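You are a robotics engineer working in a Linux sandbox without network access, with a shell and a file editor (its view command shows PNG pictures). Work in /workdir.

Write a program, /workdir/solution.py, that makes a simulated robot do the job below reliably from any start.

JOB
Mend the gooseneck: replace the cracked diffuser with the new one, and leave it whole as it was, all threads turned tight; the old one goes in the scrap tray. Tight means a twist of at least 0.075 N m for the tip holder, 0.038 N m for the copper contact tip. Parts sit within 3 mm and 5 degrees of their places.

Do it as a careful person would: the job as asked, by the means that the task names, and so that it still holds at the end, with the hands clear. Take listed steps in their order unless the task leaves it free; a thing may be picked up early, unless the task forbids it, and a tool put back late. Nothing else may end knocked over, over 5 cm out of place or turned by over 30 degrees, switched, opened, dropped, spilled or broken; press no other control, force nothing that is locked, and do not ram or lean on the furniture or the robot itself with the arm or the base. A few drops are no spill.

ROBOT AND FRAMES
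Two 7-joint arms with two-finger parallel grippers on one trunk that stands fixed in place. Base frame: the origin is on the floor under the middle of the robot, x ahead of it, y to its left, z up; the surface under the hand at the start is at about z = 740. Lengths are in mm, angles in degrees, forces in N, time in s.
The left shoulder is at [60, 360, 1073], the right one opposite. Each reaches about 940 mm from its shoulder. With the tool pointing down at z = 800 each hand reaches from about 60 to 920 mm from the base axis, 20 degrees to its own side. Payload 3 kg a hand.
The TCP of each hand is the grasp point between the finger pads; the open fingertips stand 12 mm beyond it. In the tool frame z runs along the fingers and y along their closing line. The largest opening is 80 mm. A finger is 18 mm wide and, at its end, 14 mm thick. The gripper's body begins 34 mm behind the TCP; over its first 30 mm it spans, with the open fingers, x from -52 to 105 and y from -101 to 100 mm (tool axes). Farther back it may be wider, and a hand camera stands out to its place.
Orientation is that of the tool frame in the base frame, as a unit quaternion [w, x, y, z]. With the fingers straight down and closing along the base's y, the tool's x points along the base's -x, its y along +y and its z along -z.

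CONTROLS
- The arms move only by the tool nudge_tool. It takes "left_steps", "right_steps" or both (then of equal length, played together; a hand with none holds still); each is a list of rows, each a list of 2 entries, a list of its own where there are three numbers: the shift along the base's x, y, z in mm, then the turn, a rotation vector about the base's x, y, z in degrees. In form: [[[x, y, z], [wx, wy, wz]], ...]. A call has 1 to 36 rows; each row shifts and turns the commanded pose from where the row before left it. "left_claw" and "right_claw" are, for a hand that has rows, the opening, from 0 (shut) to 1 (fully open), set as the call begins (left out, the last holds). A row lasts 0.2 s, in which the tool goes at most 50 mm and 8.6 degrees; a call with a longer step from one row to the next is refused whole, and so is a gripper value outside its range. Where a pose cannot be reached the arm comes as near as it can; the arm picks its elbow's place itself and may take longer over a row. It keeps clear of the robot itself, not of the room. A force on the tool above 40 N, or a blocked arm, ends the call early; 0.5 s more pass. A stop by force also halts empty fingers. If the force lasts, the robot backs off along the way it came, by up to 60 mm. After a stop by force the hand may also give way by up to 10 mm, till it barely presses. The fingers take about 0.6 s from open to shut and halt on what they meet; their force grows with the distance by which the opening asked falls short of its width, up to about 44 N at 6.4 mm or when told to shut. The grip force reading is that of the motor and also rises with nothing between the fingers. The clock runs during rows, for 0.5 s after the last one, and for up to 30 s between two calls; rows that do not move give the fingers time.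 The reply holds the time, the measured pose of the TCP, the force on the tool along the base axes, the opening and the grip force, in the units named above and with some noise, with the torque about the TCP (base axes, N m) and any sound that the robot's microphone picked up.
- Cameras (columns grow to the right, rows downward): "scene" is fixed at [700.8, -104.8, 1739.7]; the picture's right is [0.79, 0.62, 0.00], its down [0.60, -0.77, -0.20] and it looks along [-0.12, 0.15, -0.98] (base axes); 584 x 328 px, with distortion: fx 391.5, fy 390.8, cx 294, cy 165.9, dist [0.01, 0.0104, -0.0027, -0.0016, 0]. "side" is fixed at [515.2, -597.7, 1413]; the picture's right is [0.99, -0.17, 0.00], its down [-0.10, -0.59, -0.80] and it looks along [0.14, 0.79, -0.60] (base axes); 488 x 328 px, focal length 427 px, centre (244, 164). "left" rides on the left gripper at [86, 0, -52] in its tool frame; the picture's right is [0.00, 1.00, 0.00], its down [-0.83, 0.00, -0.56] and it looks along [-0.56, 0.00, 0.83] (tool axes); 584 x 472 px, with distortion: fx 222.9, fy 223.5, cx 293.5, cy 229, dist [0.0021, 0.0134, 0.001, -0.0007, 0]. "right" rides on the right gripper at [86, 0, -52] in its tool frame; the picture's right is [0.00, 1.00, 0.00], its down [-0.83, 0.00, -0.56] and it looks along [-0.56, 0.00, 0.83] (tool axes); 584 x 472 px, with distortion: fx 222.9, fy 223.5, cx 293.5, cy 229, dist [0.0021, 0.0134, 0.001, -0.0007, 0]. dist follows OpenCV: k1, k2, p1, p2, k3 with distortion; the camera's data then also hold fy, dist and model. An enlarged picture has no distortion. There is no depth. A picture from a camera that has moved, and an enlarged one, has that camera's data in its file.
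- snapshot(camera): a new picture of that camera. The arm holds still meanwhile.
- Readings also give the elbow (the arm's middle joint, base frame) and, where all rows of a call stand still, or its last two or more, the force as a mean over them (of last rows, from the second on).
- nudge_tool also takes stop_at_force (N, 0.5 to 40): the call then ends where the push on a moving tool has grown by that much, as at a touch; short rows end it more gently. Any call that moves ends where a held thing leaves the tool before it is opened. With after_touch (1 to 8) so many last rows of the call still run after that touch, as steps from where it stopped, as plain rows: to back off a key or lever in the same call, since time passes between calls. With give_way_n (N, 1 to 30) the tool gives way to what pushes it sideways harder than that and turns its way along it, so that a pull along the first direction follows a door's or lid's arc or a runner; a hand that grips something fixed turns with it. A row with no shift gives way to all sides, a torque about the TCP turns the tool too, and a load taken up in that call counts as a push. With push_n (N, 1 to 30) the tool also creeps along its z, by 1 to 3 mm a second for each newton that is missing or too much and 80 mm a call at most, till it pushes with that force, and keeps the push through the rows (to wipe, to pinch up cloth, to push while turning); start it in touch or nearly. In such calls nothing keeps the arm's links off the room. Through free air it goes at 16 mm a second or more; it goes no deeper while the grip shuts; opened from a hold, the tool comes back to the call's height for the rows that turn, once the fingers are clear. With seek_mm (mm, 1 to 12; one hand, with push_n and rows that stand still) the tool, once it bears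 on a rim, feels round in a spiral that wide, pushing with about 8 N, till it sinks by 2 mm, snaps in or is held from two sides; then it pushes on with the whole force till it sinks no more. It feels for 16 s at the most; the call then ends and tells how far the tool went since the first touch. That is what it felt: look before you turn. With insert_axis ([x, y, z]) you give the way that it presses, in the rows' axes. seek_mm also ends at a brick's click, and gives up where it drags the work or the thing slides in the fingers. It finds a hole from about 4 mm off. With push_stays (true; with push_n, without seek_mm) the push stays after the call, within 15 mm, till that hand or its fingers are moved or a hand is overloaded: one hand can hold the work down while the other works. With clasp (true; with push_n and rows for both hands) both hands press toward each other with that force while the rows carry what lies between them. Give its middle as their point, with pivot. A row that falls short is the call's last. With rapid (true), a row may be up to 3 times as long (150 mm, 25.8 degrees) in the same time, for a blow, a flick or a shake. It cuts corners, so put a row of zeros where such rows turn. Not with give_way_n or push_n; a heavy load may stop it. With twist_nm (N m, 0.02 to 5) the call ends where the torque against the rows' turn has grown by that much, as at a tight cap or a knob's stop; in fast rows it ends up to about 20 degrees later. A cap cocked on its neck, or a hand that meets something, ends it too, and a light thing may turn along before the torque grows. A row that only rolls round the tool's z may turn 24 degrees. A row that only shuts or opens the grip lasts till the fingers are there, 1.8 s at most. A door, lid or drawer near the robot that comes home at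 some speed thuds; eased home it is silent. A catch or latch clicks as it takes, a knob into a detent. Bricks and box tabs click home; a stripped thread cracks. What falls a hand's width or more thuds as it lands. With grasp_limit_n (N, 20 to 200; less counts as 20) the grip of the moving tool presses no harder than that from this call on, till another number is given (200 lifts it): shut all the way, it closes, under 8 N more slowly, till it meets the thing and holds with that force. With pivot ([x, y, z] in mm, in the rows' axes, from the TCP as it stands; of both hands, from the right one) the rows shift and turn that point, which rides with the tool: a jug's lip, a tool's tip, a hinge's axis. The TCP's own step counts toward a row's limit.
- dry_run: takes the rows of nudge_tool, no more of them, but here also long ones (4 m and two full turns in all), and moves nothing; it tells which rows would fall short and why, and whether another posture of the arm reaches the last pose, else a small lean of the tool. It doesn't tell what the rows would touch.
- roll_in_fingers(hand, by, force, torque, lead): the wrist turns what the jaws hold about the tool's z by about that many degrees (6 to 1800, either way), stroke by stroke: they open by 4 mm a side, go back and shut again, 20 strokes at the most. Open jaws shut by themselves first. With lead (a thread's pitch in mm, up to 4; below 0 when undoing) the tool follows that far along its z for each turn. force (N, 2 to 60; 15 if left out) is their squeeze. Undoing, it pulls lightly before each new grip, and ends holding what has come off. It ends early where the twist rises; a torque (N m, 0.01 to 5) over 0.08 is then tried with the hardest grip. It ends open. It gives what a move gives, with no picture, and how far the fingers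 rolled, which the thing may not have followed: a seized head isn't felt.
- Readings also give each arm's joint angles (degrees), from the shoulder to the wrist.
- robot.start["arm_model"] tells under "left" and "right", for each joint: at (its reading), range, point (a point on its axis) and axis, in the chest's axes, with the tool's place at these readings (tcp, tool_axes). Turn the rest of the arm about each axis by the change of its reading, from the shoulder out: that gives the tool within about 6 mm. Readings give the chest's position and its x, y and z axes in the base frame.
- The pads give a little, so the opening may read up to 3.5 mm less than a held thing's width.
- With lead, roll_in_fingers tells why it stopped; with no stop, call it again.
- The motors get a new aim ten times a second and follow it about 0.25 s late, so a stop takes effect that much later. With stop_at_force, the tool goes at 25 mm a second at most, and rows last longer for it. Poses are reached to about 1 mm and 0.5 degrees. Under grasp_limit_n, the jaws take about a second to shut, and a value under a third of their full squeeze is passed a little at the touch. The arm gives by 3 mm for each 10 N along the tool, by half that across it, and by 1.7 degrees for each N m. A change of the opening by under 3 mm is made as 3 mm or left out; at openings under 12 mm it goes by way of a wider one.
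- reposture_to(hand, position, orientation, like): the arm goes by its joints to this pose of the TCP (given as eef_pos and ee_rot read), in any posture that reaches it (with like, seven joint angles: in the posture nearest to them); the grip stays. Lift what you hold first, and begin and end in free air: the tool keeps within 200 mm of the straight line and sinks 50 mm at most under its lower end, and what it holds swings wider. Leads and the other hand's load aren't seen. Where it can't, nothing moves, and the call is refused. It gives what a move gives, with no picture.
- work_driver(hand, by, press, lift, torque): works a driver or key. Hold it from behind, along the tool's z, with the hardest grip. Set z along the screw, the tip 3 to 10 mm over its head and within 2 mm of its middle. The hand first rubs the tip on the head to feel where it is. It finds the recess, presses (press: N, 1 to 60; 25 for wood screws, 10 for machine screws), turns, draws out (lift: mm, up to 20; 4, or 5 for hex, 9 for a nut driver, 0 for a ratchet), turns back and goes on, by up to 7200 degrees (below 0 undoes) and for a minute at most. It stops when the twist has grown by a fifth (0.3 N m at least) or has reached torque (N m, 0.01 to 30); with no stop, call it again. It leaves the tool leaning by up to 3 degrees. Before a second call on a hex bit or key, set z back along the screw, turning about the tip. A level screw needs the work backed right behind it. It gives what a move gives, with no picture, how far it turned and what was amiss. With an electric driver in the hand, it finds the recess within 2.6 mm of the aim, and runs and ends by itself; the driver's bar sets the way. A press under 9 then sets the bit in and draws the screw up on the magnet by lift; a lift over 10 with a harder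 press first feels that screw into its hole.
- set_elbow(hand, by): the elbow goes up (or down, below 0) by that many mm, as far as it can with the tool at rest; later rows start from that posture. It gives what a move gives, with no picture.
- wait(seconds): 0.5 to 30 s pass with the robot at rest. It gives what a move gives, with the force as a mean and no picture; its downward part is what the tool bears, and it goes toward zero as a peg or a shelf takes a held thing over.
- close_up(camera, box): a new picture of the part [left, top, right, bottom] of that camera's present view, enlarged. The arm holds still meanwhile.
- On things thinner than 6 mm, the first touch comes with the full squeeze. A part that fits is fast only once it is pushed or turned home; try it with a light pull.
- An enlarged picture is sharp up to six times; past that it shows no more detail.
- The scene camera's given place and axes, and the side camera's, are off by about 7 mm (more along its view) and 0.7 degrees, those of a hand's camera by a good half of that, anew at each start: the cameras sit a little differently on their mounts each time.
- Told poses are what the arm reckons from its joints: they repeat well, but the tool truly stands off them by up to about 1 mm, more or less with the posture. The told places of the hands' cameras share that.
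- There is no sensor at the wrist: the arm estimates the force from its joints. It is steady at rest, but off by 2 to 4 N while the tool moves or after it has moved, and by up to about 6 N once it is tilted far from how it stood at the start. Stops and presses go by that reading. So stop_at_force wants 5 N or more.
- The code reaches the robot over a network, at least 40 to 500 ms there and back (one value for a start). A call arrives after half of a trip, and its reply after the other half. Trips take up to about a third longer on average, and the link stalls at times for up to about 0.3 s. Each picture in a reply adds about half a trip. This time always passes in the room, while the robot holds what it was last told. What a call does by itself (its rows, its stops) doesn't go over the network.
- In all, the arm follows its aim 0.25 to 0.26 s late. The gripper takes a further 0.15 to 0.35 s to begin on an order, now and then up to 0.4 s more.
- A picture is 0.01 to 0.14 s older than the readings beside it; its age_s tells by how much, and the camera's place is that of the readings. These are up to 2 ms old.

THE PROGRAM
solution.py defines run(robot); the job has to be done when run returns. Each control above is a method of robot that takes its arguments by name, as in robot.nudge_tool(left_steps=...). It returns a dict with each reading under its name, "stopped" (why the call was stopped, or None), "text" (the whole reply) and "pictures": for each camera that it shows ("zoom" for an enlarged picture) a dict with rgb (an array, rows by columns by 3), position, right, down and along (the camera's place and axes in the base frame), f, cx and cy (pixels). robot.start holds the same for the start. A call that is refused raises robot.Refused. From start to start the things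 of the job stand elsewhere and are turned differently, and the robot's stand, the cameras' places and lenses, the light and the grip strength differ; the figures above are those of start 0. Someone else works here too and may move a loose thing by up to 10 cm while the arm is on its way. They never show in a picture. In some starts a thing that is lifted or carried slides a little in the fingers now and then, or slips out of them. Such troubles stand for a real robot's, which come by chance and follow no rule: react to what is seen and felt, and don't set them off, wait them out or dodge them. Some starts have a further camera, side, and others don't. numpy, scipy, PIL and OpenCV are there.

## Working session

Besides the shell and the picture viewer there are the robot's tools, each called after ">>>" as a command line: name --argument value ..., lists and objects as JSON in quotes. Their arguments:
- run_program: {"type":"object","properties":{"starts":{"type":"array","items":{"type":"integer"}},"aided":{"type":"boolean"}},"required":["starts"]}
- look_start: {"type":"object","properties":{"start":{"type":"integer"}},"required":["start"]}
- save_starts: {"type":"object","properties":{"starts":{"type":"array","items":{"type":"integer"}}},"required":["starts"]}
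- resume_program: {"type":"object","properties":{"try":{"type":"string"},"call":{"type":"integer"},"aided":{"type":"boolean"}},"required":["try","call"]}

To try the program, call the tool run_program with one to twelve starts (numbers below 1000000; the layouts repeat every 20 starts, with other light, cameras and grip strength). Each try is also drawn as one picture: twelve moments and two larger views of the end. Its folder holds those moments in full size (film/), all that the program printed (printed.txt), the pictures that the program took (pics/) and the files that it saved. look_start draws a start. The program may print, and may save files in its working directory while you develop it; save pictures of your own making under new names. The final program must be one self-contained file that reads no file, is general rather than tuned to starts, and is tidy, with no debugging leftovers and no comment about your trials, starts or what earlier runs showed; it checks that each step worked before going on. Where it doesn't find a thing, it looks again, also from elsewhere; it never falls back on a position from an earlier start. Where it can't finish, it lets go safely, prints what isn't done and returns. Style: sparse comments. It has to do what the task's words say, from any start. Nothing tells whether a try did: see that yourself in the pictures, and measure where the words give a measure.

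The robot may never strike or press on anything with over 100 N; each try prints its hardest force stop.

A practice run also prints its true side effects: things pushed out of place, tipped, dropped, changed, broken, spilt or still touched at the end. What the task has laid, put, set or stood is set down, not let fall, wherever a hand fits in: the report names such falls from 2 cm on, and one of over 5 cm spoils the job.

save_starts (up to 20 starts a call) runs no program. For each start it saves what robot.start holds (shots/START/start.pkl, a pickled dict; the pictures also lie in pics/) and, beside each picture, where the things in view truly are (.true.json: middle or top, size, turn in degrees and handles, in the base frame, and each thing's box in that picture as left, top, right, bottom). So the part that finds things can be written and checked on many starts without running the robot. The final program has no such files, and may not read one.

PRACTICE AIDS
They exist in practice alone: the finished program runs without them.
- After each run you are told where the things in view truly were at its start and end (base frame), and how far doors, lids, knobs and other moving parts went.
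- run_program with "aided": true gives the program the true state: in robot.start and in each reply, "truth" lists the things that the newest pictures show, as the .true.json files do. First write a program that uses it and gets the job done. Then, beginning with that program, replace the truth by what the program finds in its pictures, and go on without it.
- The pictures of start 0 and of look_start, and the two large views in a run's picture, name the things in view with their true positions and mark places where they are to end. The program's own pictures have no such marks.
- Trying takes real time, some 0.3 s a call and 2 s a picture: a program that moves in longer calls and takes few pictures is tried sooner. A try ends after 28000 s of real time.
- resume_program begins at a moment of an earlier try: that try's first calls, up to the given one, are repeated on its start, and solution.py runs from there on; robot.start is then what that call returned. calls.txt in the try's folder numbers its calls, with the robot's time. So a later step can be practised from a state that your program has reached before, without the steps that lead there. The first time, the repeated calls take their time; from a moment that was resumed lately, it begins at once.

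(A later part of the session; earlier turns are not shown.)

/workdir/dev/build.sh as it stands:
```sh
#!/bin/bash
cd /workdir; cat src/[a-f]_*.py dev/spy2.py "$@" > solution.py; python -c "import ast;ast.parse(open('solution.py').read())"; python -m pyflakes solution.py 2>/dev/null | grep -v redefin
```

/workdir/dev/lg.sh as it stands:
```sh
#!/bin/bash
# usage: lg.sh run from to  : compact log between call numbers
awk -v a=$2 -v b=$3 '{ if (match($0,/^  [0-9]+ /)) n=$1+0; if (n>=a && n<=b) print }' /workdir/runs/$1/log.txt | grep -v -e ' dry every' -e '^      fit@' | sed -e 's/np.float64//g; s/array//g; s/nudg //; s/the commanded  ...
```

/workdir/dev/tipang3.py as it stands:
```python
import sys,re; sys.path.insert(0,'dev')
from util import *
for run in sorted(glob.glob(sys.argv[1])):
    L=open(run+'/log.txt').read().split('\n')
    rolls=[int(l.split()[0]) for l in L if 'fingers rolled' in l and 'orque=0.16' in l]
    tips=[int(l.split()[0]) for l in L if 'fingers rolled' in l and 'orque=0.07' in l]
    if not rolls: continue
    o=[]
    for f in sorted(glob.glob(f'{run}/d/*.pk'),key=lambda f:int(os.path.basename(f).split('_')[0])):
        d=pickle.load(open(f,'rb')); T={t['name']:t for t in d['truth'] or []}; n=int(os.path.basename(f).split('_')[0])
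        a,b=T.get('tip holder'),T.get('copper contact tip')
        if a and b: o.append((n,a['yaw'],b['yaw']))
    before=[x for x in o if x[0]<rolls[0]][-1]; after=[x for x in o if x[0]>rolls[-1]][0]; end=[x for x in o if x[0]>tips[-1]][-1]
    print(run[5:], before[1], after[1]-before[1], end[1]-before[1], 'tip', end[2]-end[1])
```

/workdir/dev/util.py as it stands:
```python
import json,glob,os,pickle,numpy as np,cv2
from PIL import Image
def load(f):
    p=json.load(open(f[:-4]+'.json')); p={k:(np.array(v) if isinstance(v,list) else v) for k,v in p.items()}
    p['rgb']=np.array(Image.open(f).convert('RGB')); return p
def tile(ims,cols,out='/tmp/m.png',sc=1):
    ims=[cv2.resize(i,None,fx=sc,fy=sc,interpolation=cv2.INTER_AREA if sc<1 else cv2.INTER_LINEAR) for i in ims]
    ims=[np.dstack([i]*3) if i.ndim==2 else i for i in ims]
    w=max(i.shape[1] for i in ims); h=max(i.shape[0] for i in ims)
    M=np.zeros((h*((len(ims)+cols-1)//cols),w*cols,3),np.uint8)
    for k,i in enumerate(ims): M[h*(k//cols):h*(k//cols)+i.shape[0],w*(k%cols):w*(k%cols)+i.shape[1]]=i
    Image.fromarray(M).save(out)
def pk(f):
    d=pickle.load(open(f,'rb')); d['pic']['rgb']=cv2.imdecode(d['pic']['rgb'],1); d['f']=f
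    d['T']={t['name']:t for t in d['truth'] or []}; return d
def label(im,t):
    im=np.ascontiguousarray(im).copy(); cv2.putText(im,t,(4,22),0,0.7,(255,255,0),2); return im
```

```bash
cd /workdir && grep "RESULT\|!!!" runs/047_*/log.txt | grep -v mended | sed 's/array//g; s/runs.047_//; s/.log.txt//; s/  */ /g' | cut -c1-200
```

```text
start101:RESULT [([0.21, 0.12]), ([-0.32, 1.39])] [([-1.33, -0.53, -3.17]), ([1.8 , 6.01, 7.04])] 739.8 [ 2.26 2.94 -1.34] [0.5 2.5] 37
start109:RESULT [([-0.13, 0.47]), ([-1.56, -0.44])] [([ 3.1 , 2.97, 15.55]), ([-7.03, 1.02, -8.14])] 740.1 [-8.36 -2.33 1.87] [-2. -1.5] 54
start200:RESULT [([-0.22, 0.18]), ([1.23, 0.69])] [([-0.83, -3.38, 4.81]), ([ 0.81, -4.23, -3.44])] 740.2 [2.82 1.26 0.45] [1. 1.5] 37
start201:RESULT [([0.07, 0.48]), ([-0. , -0.9])] [([ 4.26, -1.11, -4.13]), ([-3.2 , 1.33, -0.19])] 739.5 [ 2.61 -7.03 -1.51] [-1. -0.5] 37
start202:RESULT [([0.23, 0.51]), ([-1.25, -0.28])] [([ 0.45, -1.34, -0.71]), ([-1.88, 1.97, -2.02])] 740.3 [ 8.21 1.71 -0.23] [-2. 0.] 37
start203:RESULT [([-0.22, 0.52]), ([0.44, 0.27])] [([-4.62, 1.21, -3.03]), ([ 1.27, 2.88, -8.39])] 740.5 [ 1.18 6.45 -1.23] [-2.5 1. ] 37
start204:RESULT [([ 0.06, -0.78]), ([-0.41, 1.26])] [([-0.63, 2.6 , 13.27]), ([-1.88, -1.85, 5.01])] 740.0 [-4.69 0.69 0.82] [-2. 1.5] 37
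start205:RESULT [([0.06, 0.69]), ([-0.84, 1.03])] [([1.16, 1.13, 3.58]), ([0.72, 2.35, 6.07])] 740.4 [-2.14 0.52 0.97] [-2. 2.] 37
start206:RESULT [([ 0.09, -0.13]), ([0.78, 0.12])] [([-0.31, -3.2 , -2.43]), ([3.41, 0.2 , 3.19])] 740.3 [11. 1.53 -0.03] [ 1. -0.5] 37
start207:RESULT [([ 0.02, -0.4 ]), ([-0.63, 0.73])] [([-5.28, -0.77, 12.56]), ([-4.39, 3.73, 9.1 ])] 740.4 [4.01 4.16 1.71] [-2. 0.] 37
start208:RESULT [([-0.47, -0.13]), ([ 0.62, -0.07])] [([ 2.02, -1.03, 4.94]), ([0.27, 0.49, 0.33])] 740.1 [1.85 0.67 0.58] [ 1. -0.] 37
start209:RESULT [([ 0.47, -0.12]), ([-1.06, -0.95])] [([-0.06, -0.8 , 0.11]), ([ 2.64, -2.11, -2.12])] 740.3 [ 4.36 -1.26 -1.63] [1. 0.] 39
```

```bash
cd /workdir && dev/build.sh 2>&1 | tail -1; cat dev/ev.sh
```

```text
#!/bin/bash
# usage: ev.sh RUNPREFIX : drops, landing places and troubles
for d in /workdir/runs/$1*; do echo "== $(basename $d)"; python - $d <<'P'
import re,sys,numpy as np
n=0; post=None; want=None; last=None
for l in open(sys.argv[1]+'/log.txt'):
    m=re.match(r'  (\d+) ',l)
    if m: n=int(m[1])
    m=re.match(r'\s+CAL right \[(.*?)\]',l)
    if m: post=np.array(m[1].split(),float)+[0,0,740]
    if 'leant' in l or 'limit at 40' in l or ('out of reach' in l and 'set_' not in l and ' dry ' not in l): print('  ',n,'**',re.sub(r'.* g\d+ ','',l.strip())[:110])
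    if l.startswith('@@'): em=re.search(r'\[.*\]',l)[0]
    if l.startswith('!!!'):
        if 'slipped' in l: want=(n,l[8:].split(' slipped')[0],locals().pop('em','real'))
        elif l!=last: print('  ',n,l[4:110].strip())
        last=l
    m=re.match(r'\s+REC (.*?) True ([\d.]+).*TRUE \[(.*?)\] tilt (\d+)',l)
    if m and want and m[1]==want[1]: print('  ',want[0],'slip',want[1],want[2],'-> found',n,m[2],(np.array(m[3].split(','),float)-post).round().astype(int),'tilt',m[4]); want=None
    if 'WAY' in l and not l.strip().endswith('None') and '[0., 0., 0.]' not in l: print('  ',n,'sweep',re.sub(r'np.float64|array|\s+|(?<=\.\d)\d+','',l[9:])[:120])
if want: print('  ',want,'never found')
P
done
```

>>> run_program --starts '[100,109,212,213,214,215,216,217,218,219,210,211]' --aided true

```text
start 100: the program ran to its end; ended at 551 s after 211 calls; force stops 0; side effects: none; picture: runs/048_start100/film.png
truly, at the start (base frame, mm): new diffuser middle [707.0, -142.0, 752.0], turned 175.0 degrees; copper contact tip middle [660.0, -60.0, 906.0], turned -90.0 degrees; copper gas nozzle middle [660.0, -60.0, 879.0], turned -90.0 degrees; scrap tray inside top [680.0, 210.0, 744.0], turned -90.0 degrees; scrap tray middle [680.0, 210.0, 755.0], turned -90.0 degrees
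truly, at the end (base frame, mm): new diffuser middle [660.0, -60.0, 867.0], turned 94.0 degrees; copper gas nozzle middle [661.0, -60.0, 879.0], turned -85.0 degrees; cracked diffuser middle [679.0, 210.0, 756.0], turned -90.0 degrees; scrap tray inside top [680.0, 210.0, 744.0], turned -90.0 degrees
[211] The gooseneck is mended.

start 109: the program ran to its end; ended at 606 s after 230 calls; force stops 0; side effects: none; picture: runs/048_start109/film.png
truly, at the start (base frame, mm): new diffuser middle [531.0, -268.0, 752.0], turned 61.0 degrees; copper contact tip middle [660.0, -60.0, 906.0], turned -90.0 degrees; copper gas nozzle middle [660.0, -60.0, 879.0], turned -90.0 degrees; scrap tray inside top [680.0, 210.0, 744.0], turned -90.0 degrees; scrap tray middle [680.0, 210.0, 755.0], turned -90.0 degrees
truly, at the end (base frame, mm): new diffuser middle [660.0, -60.0, 867.0], turned 21.0 degrees; copper gas nozzle middle [660.0, -60.0, 879.0], turned -91.0 degrees; cracked diffuser middle [679.0, 209.0, 756.0], turned -68.0 degrees; scrap tray inside top [680.0, 210.0, 744.0], turned -90.0 degrees
[230] The gooseneck is mended.

start 212: the program ran to its end; ended at 544 s after 228 calls; force stops 0; side effects: none; picture: runs/048_start212/film.png
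truly, at the start (base frame, mm): new diffuser middle [746.0, -129.0, 752.0], turned -165.0 degrees; copper contact tip middle [660.0, -10.0, 906.0], turned -90.0 degrees; copper gas nozzle middle [660.0, -10.0, 879.0], turned -90.0 degrees; scrap tray inside top [680.0, 260.0, 744.0], turned -90.0 degrees; scrap tray middle [680.0, 260.0, 755.0], turned -90.0 degrees
truly, at the end (base frame, mm): new diffuser middle [660.0, -10.0, 867.0], turned -175.0 degrees; copper gas nozzle middle [660.0, -10.0, 879.0], turned -90.0 degrees; cracked diffuser middle [680.0, 261.0, 756.0], turned -128.0 degrees; scrap tray inside top [680.0, 260.0, 744.0], turned -90.0 degrees
[228] The gooseneck is mended.

start 213: the program ran to its end; ended at 583 s after 233 calls; force stops 0; side effects: none; picture: runs/048_start213/film.png
truly, at the start (base frame, mm): new diffuser middle [498.0, -202.0, 752.0], turned 122.0 degrees; copper contact tip middle [660.0, -60.0, 906.0], turned -90.0 degrees; copper gas nozzle middle [660.0, -60.0, 879.0], turned -90.0 degrees; scrap tray inside top [680.0, 210.0, 744.0], turned -90.0 degrees; scrap tray middle [680.0, 210.0, 755.0], turned -90.0 degrees
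truly, at the end (base frame, mm): new diffuser middle [660.0, -59.0, 867.0], turned 70.0 degrees; copper gas nozzle middle [660.0, -60.0, 879.0], turned -85.0 degrees; cracked diffuser middle [680.0, 209.0, 756.0], turned -90.0 degrees; scrap tray inside top [680.0, 210.0, 744.0], turned -90.0 degrees
[233] The gooseneck is mended.

start 214: the program ran to its end; ended at 585 s after 239 calls; force stops 0; side effects: none; picture: runs/048_start214/film.png
truly, at the start (base frame, mm): new diffuser middle [768.0, -255.0, 752.0], turned -155.0 degrees; copper contact tip middle [710.0, -110.0, 906.0], turned -90.0 degrees; copper gas nozzle middle [710.0, -110.0, 879.0], turned -90.0 degrees; scrap tray inside top [730.0, 160.0, 744.0], turned -90.0 degrees; scrap tray middle [730.0, 160.0, 755.0], turned -90.0 degrees
truly, at the end (base frame, mm): new diffuser middle [710.0, -110.0, 867.0], turned -162.0 degrees; copper gas nozzle middle [710.0, -110.0, 879.0], turned -90.0 degrees; cracked diffuser middle [729.0, 161.0, 756.0], turned -29.0 degrees; scrap tray inside top [730.0, 160.0, 744.0], turned -90.0 degrees
[239] The gooseneck is mended.

start 215: the program ran to its end; ended at 621 s after 245 calls; force stops 0; side effects: none; picture: runs/048_start215/film.png
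truly, at the start (base frame, mm): new diffuser middle [714.0, -184.0, 752.0], turned -167.0 degrees; copper contact tip middle [710.0, -110.0, 906.0], turned -90.0 degrees; copper gas nozzle middle [710.0, -110.0, 879.0], turned -90.0 degrees; scrap tray inside top [730.0, 160.0, 744.0], turned -90.0 degrees; scrap tray middle [730.0, 160.0, 755.0], turned -90.0 degrees
truly, at the end (base frame, mm): new diffuser middle [710.0, -109.0, 867.0], turned -113.0 degrees; copper gas nozzle middle [710.0, -110.0, 879.0], turned -90.0 degrees; cracked diffuser middle [730.0, 160.0, 756.0], turned -23.0 degrees; scrap tray inside top [730.0, 160.0, 744.0], turned -90.0 degrees
[245] The gooseneck is mended.

start 216: the program ran to its end; ended at 532 s after 215 calls; force stops 0; side effects: none; picture: runs/048_start216/film.png
truly, at the start (base frame, mm): new diffuser middle [804.0, -94.0, 752.0], turned -153.0 degrees; copper contact tip middle [660.0, -60.0, 906.0], turned -90.0 degrees; copper gas nozzle middle [660.0, -60.0, 879.0], turned -90.0 degrees; scrap tray inside top [680.0, 210.0, 744.0], turned -90.0 degrees; scrap tray middle [680.0, 210.0, 755.0], turned -90.0 degrees
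truly, at the end (base frame, mm): new diffuser middle [660.0, -60.0, 867.0], turned -173.0 degrees; copper contact tip middle [660.0, -60.0, 906.0], turned -91.0 degrees; copper gas nozzle middle [660.0, -60.0, 879.0], turned -90.0 degrees; cracked diffuser middle [680.0, 212.0, 756.0], turned -92.0 degrees; scrap tray inside top [680.0, 210.0, 744.0], turned -90.0 degrees
[215] The gooseneck is mended.

start 217: the program ran to its end; ended at 537 s after 219 calls; force stops 0; side effects: none; picture: runs/048_start217/film.png
truly, at the start (base frame, mm): new diffuser middle [614.0, -52.0, 752.0], turned 121.0 degrees; copper contact tip middle [660.0, 40.0, 906.0], turned -90.0 degrees; copper gas nozzle middle [660.0, 40.0, 879.0], turned -90.0 degrees; scrap tray inside top [680.0, 310.0, 744.0], turned -90.0 degrees
truly, at the end (base frame, mm): new diffuser middle [660.0, 40.0, 867.0], turned 91.0 degrees; copper gas nozzle middle [660.0, 40.0, 879.0], turned -90.0 degrees; cracked diffuser middle [677.0, 309.0, 756.0], turned -90.0 degrees; scrap tray inside top [680.0, 310.0, 744.0], turned -90.0 degrees
[219] The gooseneck is mended.

start 218: the program ran to its end; ended at 574 s after 236 calls; force stops 0; side effects: none; picture: runs/048_start218/film.png
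truly, at the start (base frame, mm): new diffuser middle [745.0, -296.0, 752.0], turned 92.0 degrees; copper contact tip middle [660.0, -60.0, 906.0], turned -90.0 degrees; copper gas nozzle middle [660.0, -60.0, 879.0], turned -90.0 degrees; scrap tray inside top [680.0, 210.0, 744.0], turned -90.0 degrees
truly, at the end (base frame, mm): new diffuser middle [660.0, -60.0, 867.0], turned 91.0 degrees; copper gas nozzle middle [660.0, -60.0, 879.0], turned -90.0 degrees; cracked diffuser middle [680.0, 212.0, 756.0], turned -91.0 degrees; scrap tray inside top [680.0, 210.0, 744.0], turned -90.0 degrees
[236] The gooseneck is mended.

start 219: the program ran to its end; ended at 527 s after 225 calls; force stops 0; side effects: none; picture: runs/048_start219/film.png
truly, at the start (base frame, mm): new diffuser middle [505.0, -207.0, 752.0], turned -76.0 degrees; copper contact tip middle [660.0, 40.0, 906.0], turned -90.0 degrees; copper gas nozzle middle [660.0, 40.0, 879.0], turned -90.0 degrees; scrap tray inside top [680.0, 310.0, 744.0], turned -90.0 degrees; scrap tray middle [680.0, 310.0, 755.0], turned -90.0 degrees; spare parts carton middle [840.0, -290.0, 755.0], turned -98.0 degrees
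truly, at the end (base frame, mm): new diffuser middle [660.0, 40.0, 867.0], turned -96.0 degrees; copper gas nozzle middle [660.0, 40.0, 879.0], turned -91.0 degrees; cracked diffuser middle [678.0, 309.0, 756.0], turned -90.0 degrees; scrap tray inside top [680.0, 310.0, 744.0], turned -90.0 degrees
[225] The gooseneck is mended.

start 210: the program ran to its end; ended at 1927 s after 1535 calls; force stops 0; side effects: tn nozzle on the floor; picture: runs/048_start210/film.png
truly, at the start (base frame, mm): new diffuser middle [637.0, -243.0, 752.0], turned 176.0 degrees; copper contact tip middle [660.0, -160.0, 906.0], turned -90.0 degrees; copper gas nozzle middle [660.0, -160.0, 879.0], turned -90.0 degrees; scrap tray inside top [680.0, 110.0, 744.0], turned -90.0 degrees; scrap tray middle [680.0, 110.0, 755.0], turned -90.0 degrees
truly, at the end (base frame, mm): new diffuser middle [660.0, -159.0, 867.0], turned 135.0 degrees; tip holder middle [660.0, -160.0, 888.0], turned -91.0 degrees; copper contact tip middle [660.0, -160.0, 906.0], turned -91.0 degrees; copper gas nozzle middle [670.0, 140.0, 13.0], turned 95.0 degrees; cracked diffuser middle [680.0, 111.0, 756.0], turned -91.0 degrees; scrap tray inside top [680.0, 110.0, 744.0], turned -90.0 degrees
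[824] no hand can get at the nozzle
[1534] the nozzle is nowhere to be seen
[1535] Not done: push the nozzle home; see that the cracked diffuser lies in the tray.

start 211: the program ran to its end; ended at 528 s after 215 calls; force stops 0; side effects: none; picture: runs/048_start211/film.png
truly, at the start (base frame, mm): new diffuser middle [754.0, -219.0, 752.0], turned -122.0 degrees; copper contact tip middle [710.0, -10.0, 906.0], turned -90.0 degrees; copper gas nozzle middle [710.0, -10.0, 879.0], turned -90.0 degrees; scrap tray inside top [730.0, 260.0, 744.0], turned -90.0 degrees; scrap tray middle [730.0, 260.0, 755.0], turned -90.0 degrees
truly, at the end (base frame, mm): new diffuser middle [710.0, -10.0, 867.0], turned -132.0 degrees; copper gas nozzle middle [710.0, -10.0, 879.0], turned -90.0 degrees; cracked diffuser middle [731.0, 262.0, 756.0], turned -90.0 degrees; scrap tray inside top [730.0, 260.0, 744.0], turned -90.0 degrees
[215] The gooseneck is mended.
```

```bash
cd /workdir && grep "!!!" runs/048_*/log.txt | grep -v mended | sed 's/runs.048_//; s/.log.txt//' | cut -c1-160 | uniq -c; python dev/tipang3.py 'runs/048_*'; grep -h "OFFER tip" runs/048*/log.txt | awk '{printf "%.1f ",$NF}'
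```

```text
      2 start210:!!! the nozzle slipped out of the fingers
      1 start210:!!! no hand can get at the nozzle
      1 start210:!!! the nozzle is nowhere to be seen
      1 start210:!!! Not done: push the nozzle home; see that the cracked diffuser lies in the tray.
048_start100 -71.0 -6.0 -6.0 tip 0.0
048_start109 -90.0 0.0 0.0 tip 0.0
048_start210 -90.0 -1.0 -1.0 tip 0.0
048_start211 -90.0 -1.0 -1.0 tip 0.0
048_start212 -90.0 -1.0 -1.0 tip 0.0
048_start213 -91.0 -1.0 -1.0 tip 0.0
048_start214 -90.0 -1.0 -1.0 tip 0.0
048_start215 -90.0 -1.0 -1.0 tip 0.0
048_start216 -90.0 -1.0 -1.0 tip 0.0
048_start217 -110.0 -1.0 -1.0 tip 0.0
048_start218 -90.0 -1.0 -1.0 tip 0.0
048_start219 -90.0 -1.0 -1.0 tip 0.0
142.7 143.3 143.0 143.2 142.8 142.9 142.7 143.4 142.6 143.1 143.1 143.1 
```

```bash
cd /workdir && grep -n "!!!\|STEP" runs/048_start210/log.txt | cut -c1-100 | tail -12; n=$(grep "STEP.*push the nozzle" runs/048_start210/log.txt | awk '{print $3}'); dev/lg.sh 048_start210 $((n+8)) $((n+62)) 190
```

```text
91:=== STEP 74 ['unscrew the tip holder']
118:=== STEP 96 ['put the cracked diffuser in the scrap tray']
149:=== STEP 121 ['fit the new diffuser']
190:=== STEP 152 ['screw the tip holder tight']
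225:=== STEP 178 ['tighten the contact tip']
241:=== STEP 192 ['push the nozzle home']
263:!!! the nozzle slipped out of the fingers
1230:!!! no hand can get at the nozzle
2333:!!! the nozzle is nowhere to be seen
2334:=== STEP 1534 withdraw
2335:=== STEP 1534 withdraw
2337:!!! Not done: push the nozzle home; see that the cracked diffuser lies in the tray.
 200 t538 r force=8.0 [559.7, -409.5, 806.4] y-10.0 p0.0 F[-0.8, 0.8, 1.0] w50.0 g0 
 201 t540 r [559.8, -409.4, 806.6] y-10.0 p0.1 F[-0.7, 0.7, 0.6] w50.0 g0 
 202 t540 r [559.8, -409.4, 806.6] y-10.0 p0.1 F[-0.7, 0.7, 0.9] w50.0 g0 
 203 t542 r [559.7, -410.5, 806.6] y-10.0 p0.1 F[-0.2, 1.2, 0.6] w50.0 g0 
 204 t542 r [559.7, -410.4, 806.6] y-10.0 p0.1 F[-0.1, 1.1, 0.5] w50.0 g0 
 205 t544 r force=8.0 [559.6, -410.6, 799.1] y-10.0 p0.1 F[-0.7, 0.2, 1.5] w50.0 g0 
 206 t546 r _claw=0.0 [559.5, -410.4, 799.2] y-10.0 p0.1 F[-1.0, 0.9, 1.8] w25.3 g33 
 207 t548 r [558.9, -410.2, 818.2] y-10.0 p0.0 F[0.0, 0.1, 0.1] w25.3 g33 
 208 t550 r [559.3, -409.9, 1027.1] y-10.1 p0.0 F[-2.0, 0.1, -0.8] w25.3 g33 
 209 t552 r [646.1, -192.5, 1027.1] y-1.1 p0.2 F[-1.1, 0.4, 0.5] w0.0 g23 heard: thud, thud, thud | row 7 : the held thing left the tool; 
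 210 t553 wait r conds=0.5 [646.1, -192.4, 1027.4] y-1.1 p0.2 F[-1.1, 0.9, 0.9] w0.0 g24 
!!! the nozzle slipped out of the fingers
 211 t556 wait r conds=2.0 [646.1, -192.4, 1027.4] y-1.1 p0.2 F[-1.1, 0.9, 0.9] w0.0 g24 heard: thud, thud
 212 t558 r _claw=1.0 [659.5, -159.8, 1005.4] y0.0 p-0.2 F[-0.7, 1.2, 0.4] w79.6 g0 
 REC nozzle False 0.42  foot_h 96.7 TRUE [670.0, 140.0, 13.0] tilt 90
 214 t560 r _claw=1.0 [626.6, -198.1, 1100.4] y16.1 p0.2 F[-0.5, -0.3, 0.1] w79.6 g0 
 REC nozzle False 0.00  foot_h 0.0 TRUE [670.0, 140.0, 13.0] tilt 90
 REC nozzle False 0.59  foot_h 10.7 TRUE [670.0, 140.0, 13.0] tilt 90
 REC nozzle False 0.53  foot_h 12.5 TRUE [670.0, 140.0, 13.0] tilt 90
 REC nozzle False 0.51  foot_h 27.4 TRUE [670.0, 140.0, 13.0] tilt 90
 REC nozzle False 0.19  foot_h 13.2 TRUE [670.0, 140.0, 13.0] tilt 90
 REC nozzle False 0.42  foot_h 16.9 TRUE [670.0, 140.0, 13.0] tilt 90
 222 t567 r _claw=1.0 [447.6, -200.1, 1099.9] y22.3 p-0.2 F[0.6, 0.9, 0.6] w79.6 g0 
 REC nozzle False 0.67  foot_h 10.1 TRUE [670.0, 140.0, 13.0] tilt 90
 REC nozzle False 0.00  foot_h 0.0 TRUE [670.0, 140.0, 13.0] tilt 90
 REC nozzle False 0.00  foot_h 0.0 TRUE [670.0, 140.0, 13.0] tilt 90
 REC nozzle False 0.54  foot_h 45.5 TRUE [670.0, 140.0, 13.0] tilt 90
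 REC nozzle False 0.55  foot_h 15.8 TRUE [670.0, 140.0, 13.0] tilt 90
 REC nozzle False 0.63  foot_h 15.7 TRUE [670.0, 140.0, 13.0] tilt 90
 REC nozzle False 0.55  foot_h 12.0 TRUE [670.0, 140.0, 13.0] tilt 90
 231 t575 r _claw=1.0 [655.7, -211.1, 1100.7] y116.0 p0.2 F[-0.5, 0.2, 0.1] w79.6 g0 
 REC nozzle False 0.50  foot_h 12.3 TRUE [670.0, 140.0, 13.0] tilt 90
 REC nozzle False 0.54  foot_h 9.4 TRUE [670.0, 140.0, 13.0] tilt 90
 REC nozzle False 0.51  foot_h 12.1 TRUE [670.0, 140.0, 13.0] tilt 90
 REC nozzle False 0.56  foot_h 15.9 TRUE [670.0, 140.0, 13.0] tilt 90
 REC nozzle False 0.56  foot_h 8.0 TRUE [670.0, 140.0, 13.0] tilt 90
 REC nozzle False 0.54  foot_h 15.6 TRUE [670.0, 140.0, 13.0] tilt 90
 REC nozzle False 0.00  foot_h 0.0 TRUE [670.0, 140.0, 13.0] tilt 90
 240 t584 r _claw=1.0 [665.7, -186.6, 1101.4] y-164.0 p-0.1 F[0.6, 1.3, 0.1] w79.6 g0 
 REC nozzle False 0.00  foot_h 0.0 TRUE [670.0, 140.0, 13.0] tilt 90
 REC nozzle False 0.57  foot_h 28.2 TRUE [670.0, 140.0, 13.0] tilt 90
 REC nozzle False 0.65  foot_h 11.9 TRUE [670.0, 140.0, 13.0] tilt 90
 REC nozzle False 0.43  foot_h 13.5 TRUE [670.0, 140.0, 13.0] tilt 90
 REC nozzle False 0.44  foot_h 11.5 TRUE [670.0, 140.0, 13.0] tilt 90
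 REC nozzle False 0.55  foot_h -0.5 TRUE [670.0, 140.0, 13.0] tilt 90
 249 t596 r _claw=1.0 [635.3, -174.0, 1101.2] y-64.2 p0.3 F[-0.2, 0.4, 1.0] w79.6 g0 
 REC nozzle False 0.00  foot_h 0.0 TRUE [670.0, 140.0, 13.0] tilt 90
 252 t600 r _claw=1.0 [620.2, -214.8, 1100.6] y14.5 p0.0 F[0.4, 1.0, -0.1] w79.6 g0 
 REC nozzle False 0.00  foot_h 0.0 TRUE [670.0, 140.0, 13.0] tilt 90
 REC nozzle False 0.21  foot_h 13.3 TRUE [670.0, 140.0, 13.0] tilt 90
 REC nozzle False 0.20  foot_h 12.9 TRUE [670.0, 140.0, 13.0] tilt 90
 REC nozzle False 0.53  foot_h 46.0 TRUE [670.0, 140.0, 13.0] tilt 90
 REC nozzle False 0.53  foot_h 45.7 TRUE [670.0, 140.0, 13.0] tilt 90
 REC nozzle False 0.46  foot_h 13.4 TRUE [670.0, 140.0, 13.0] tilt 90
```

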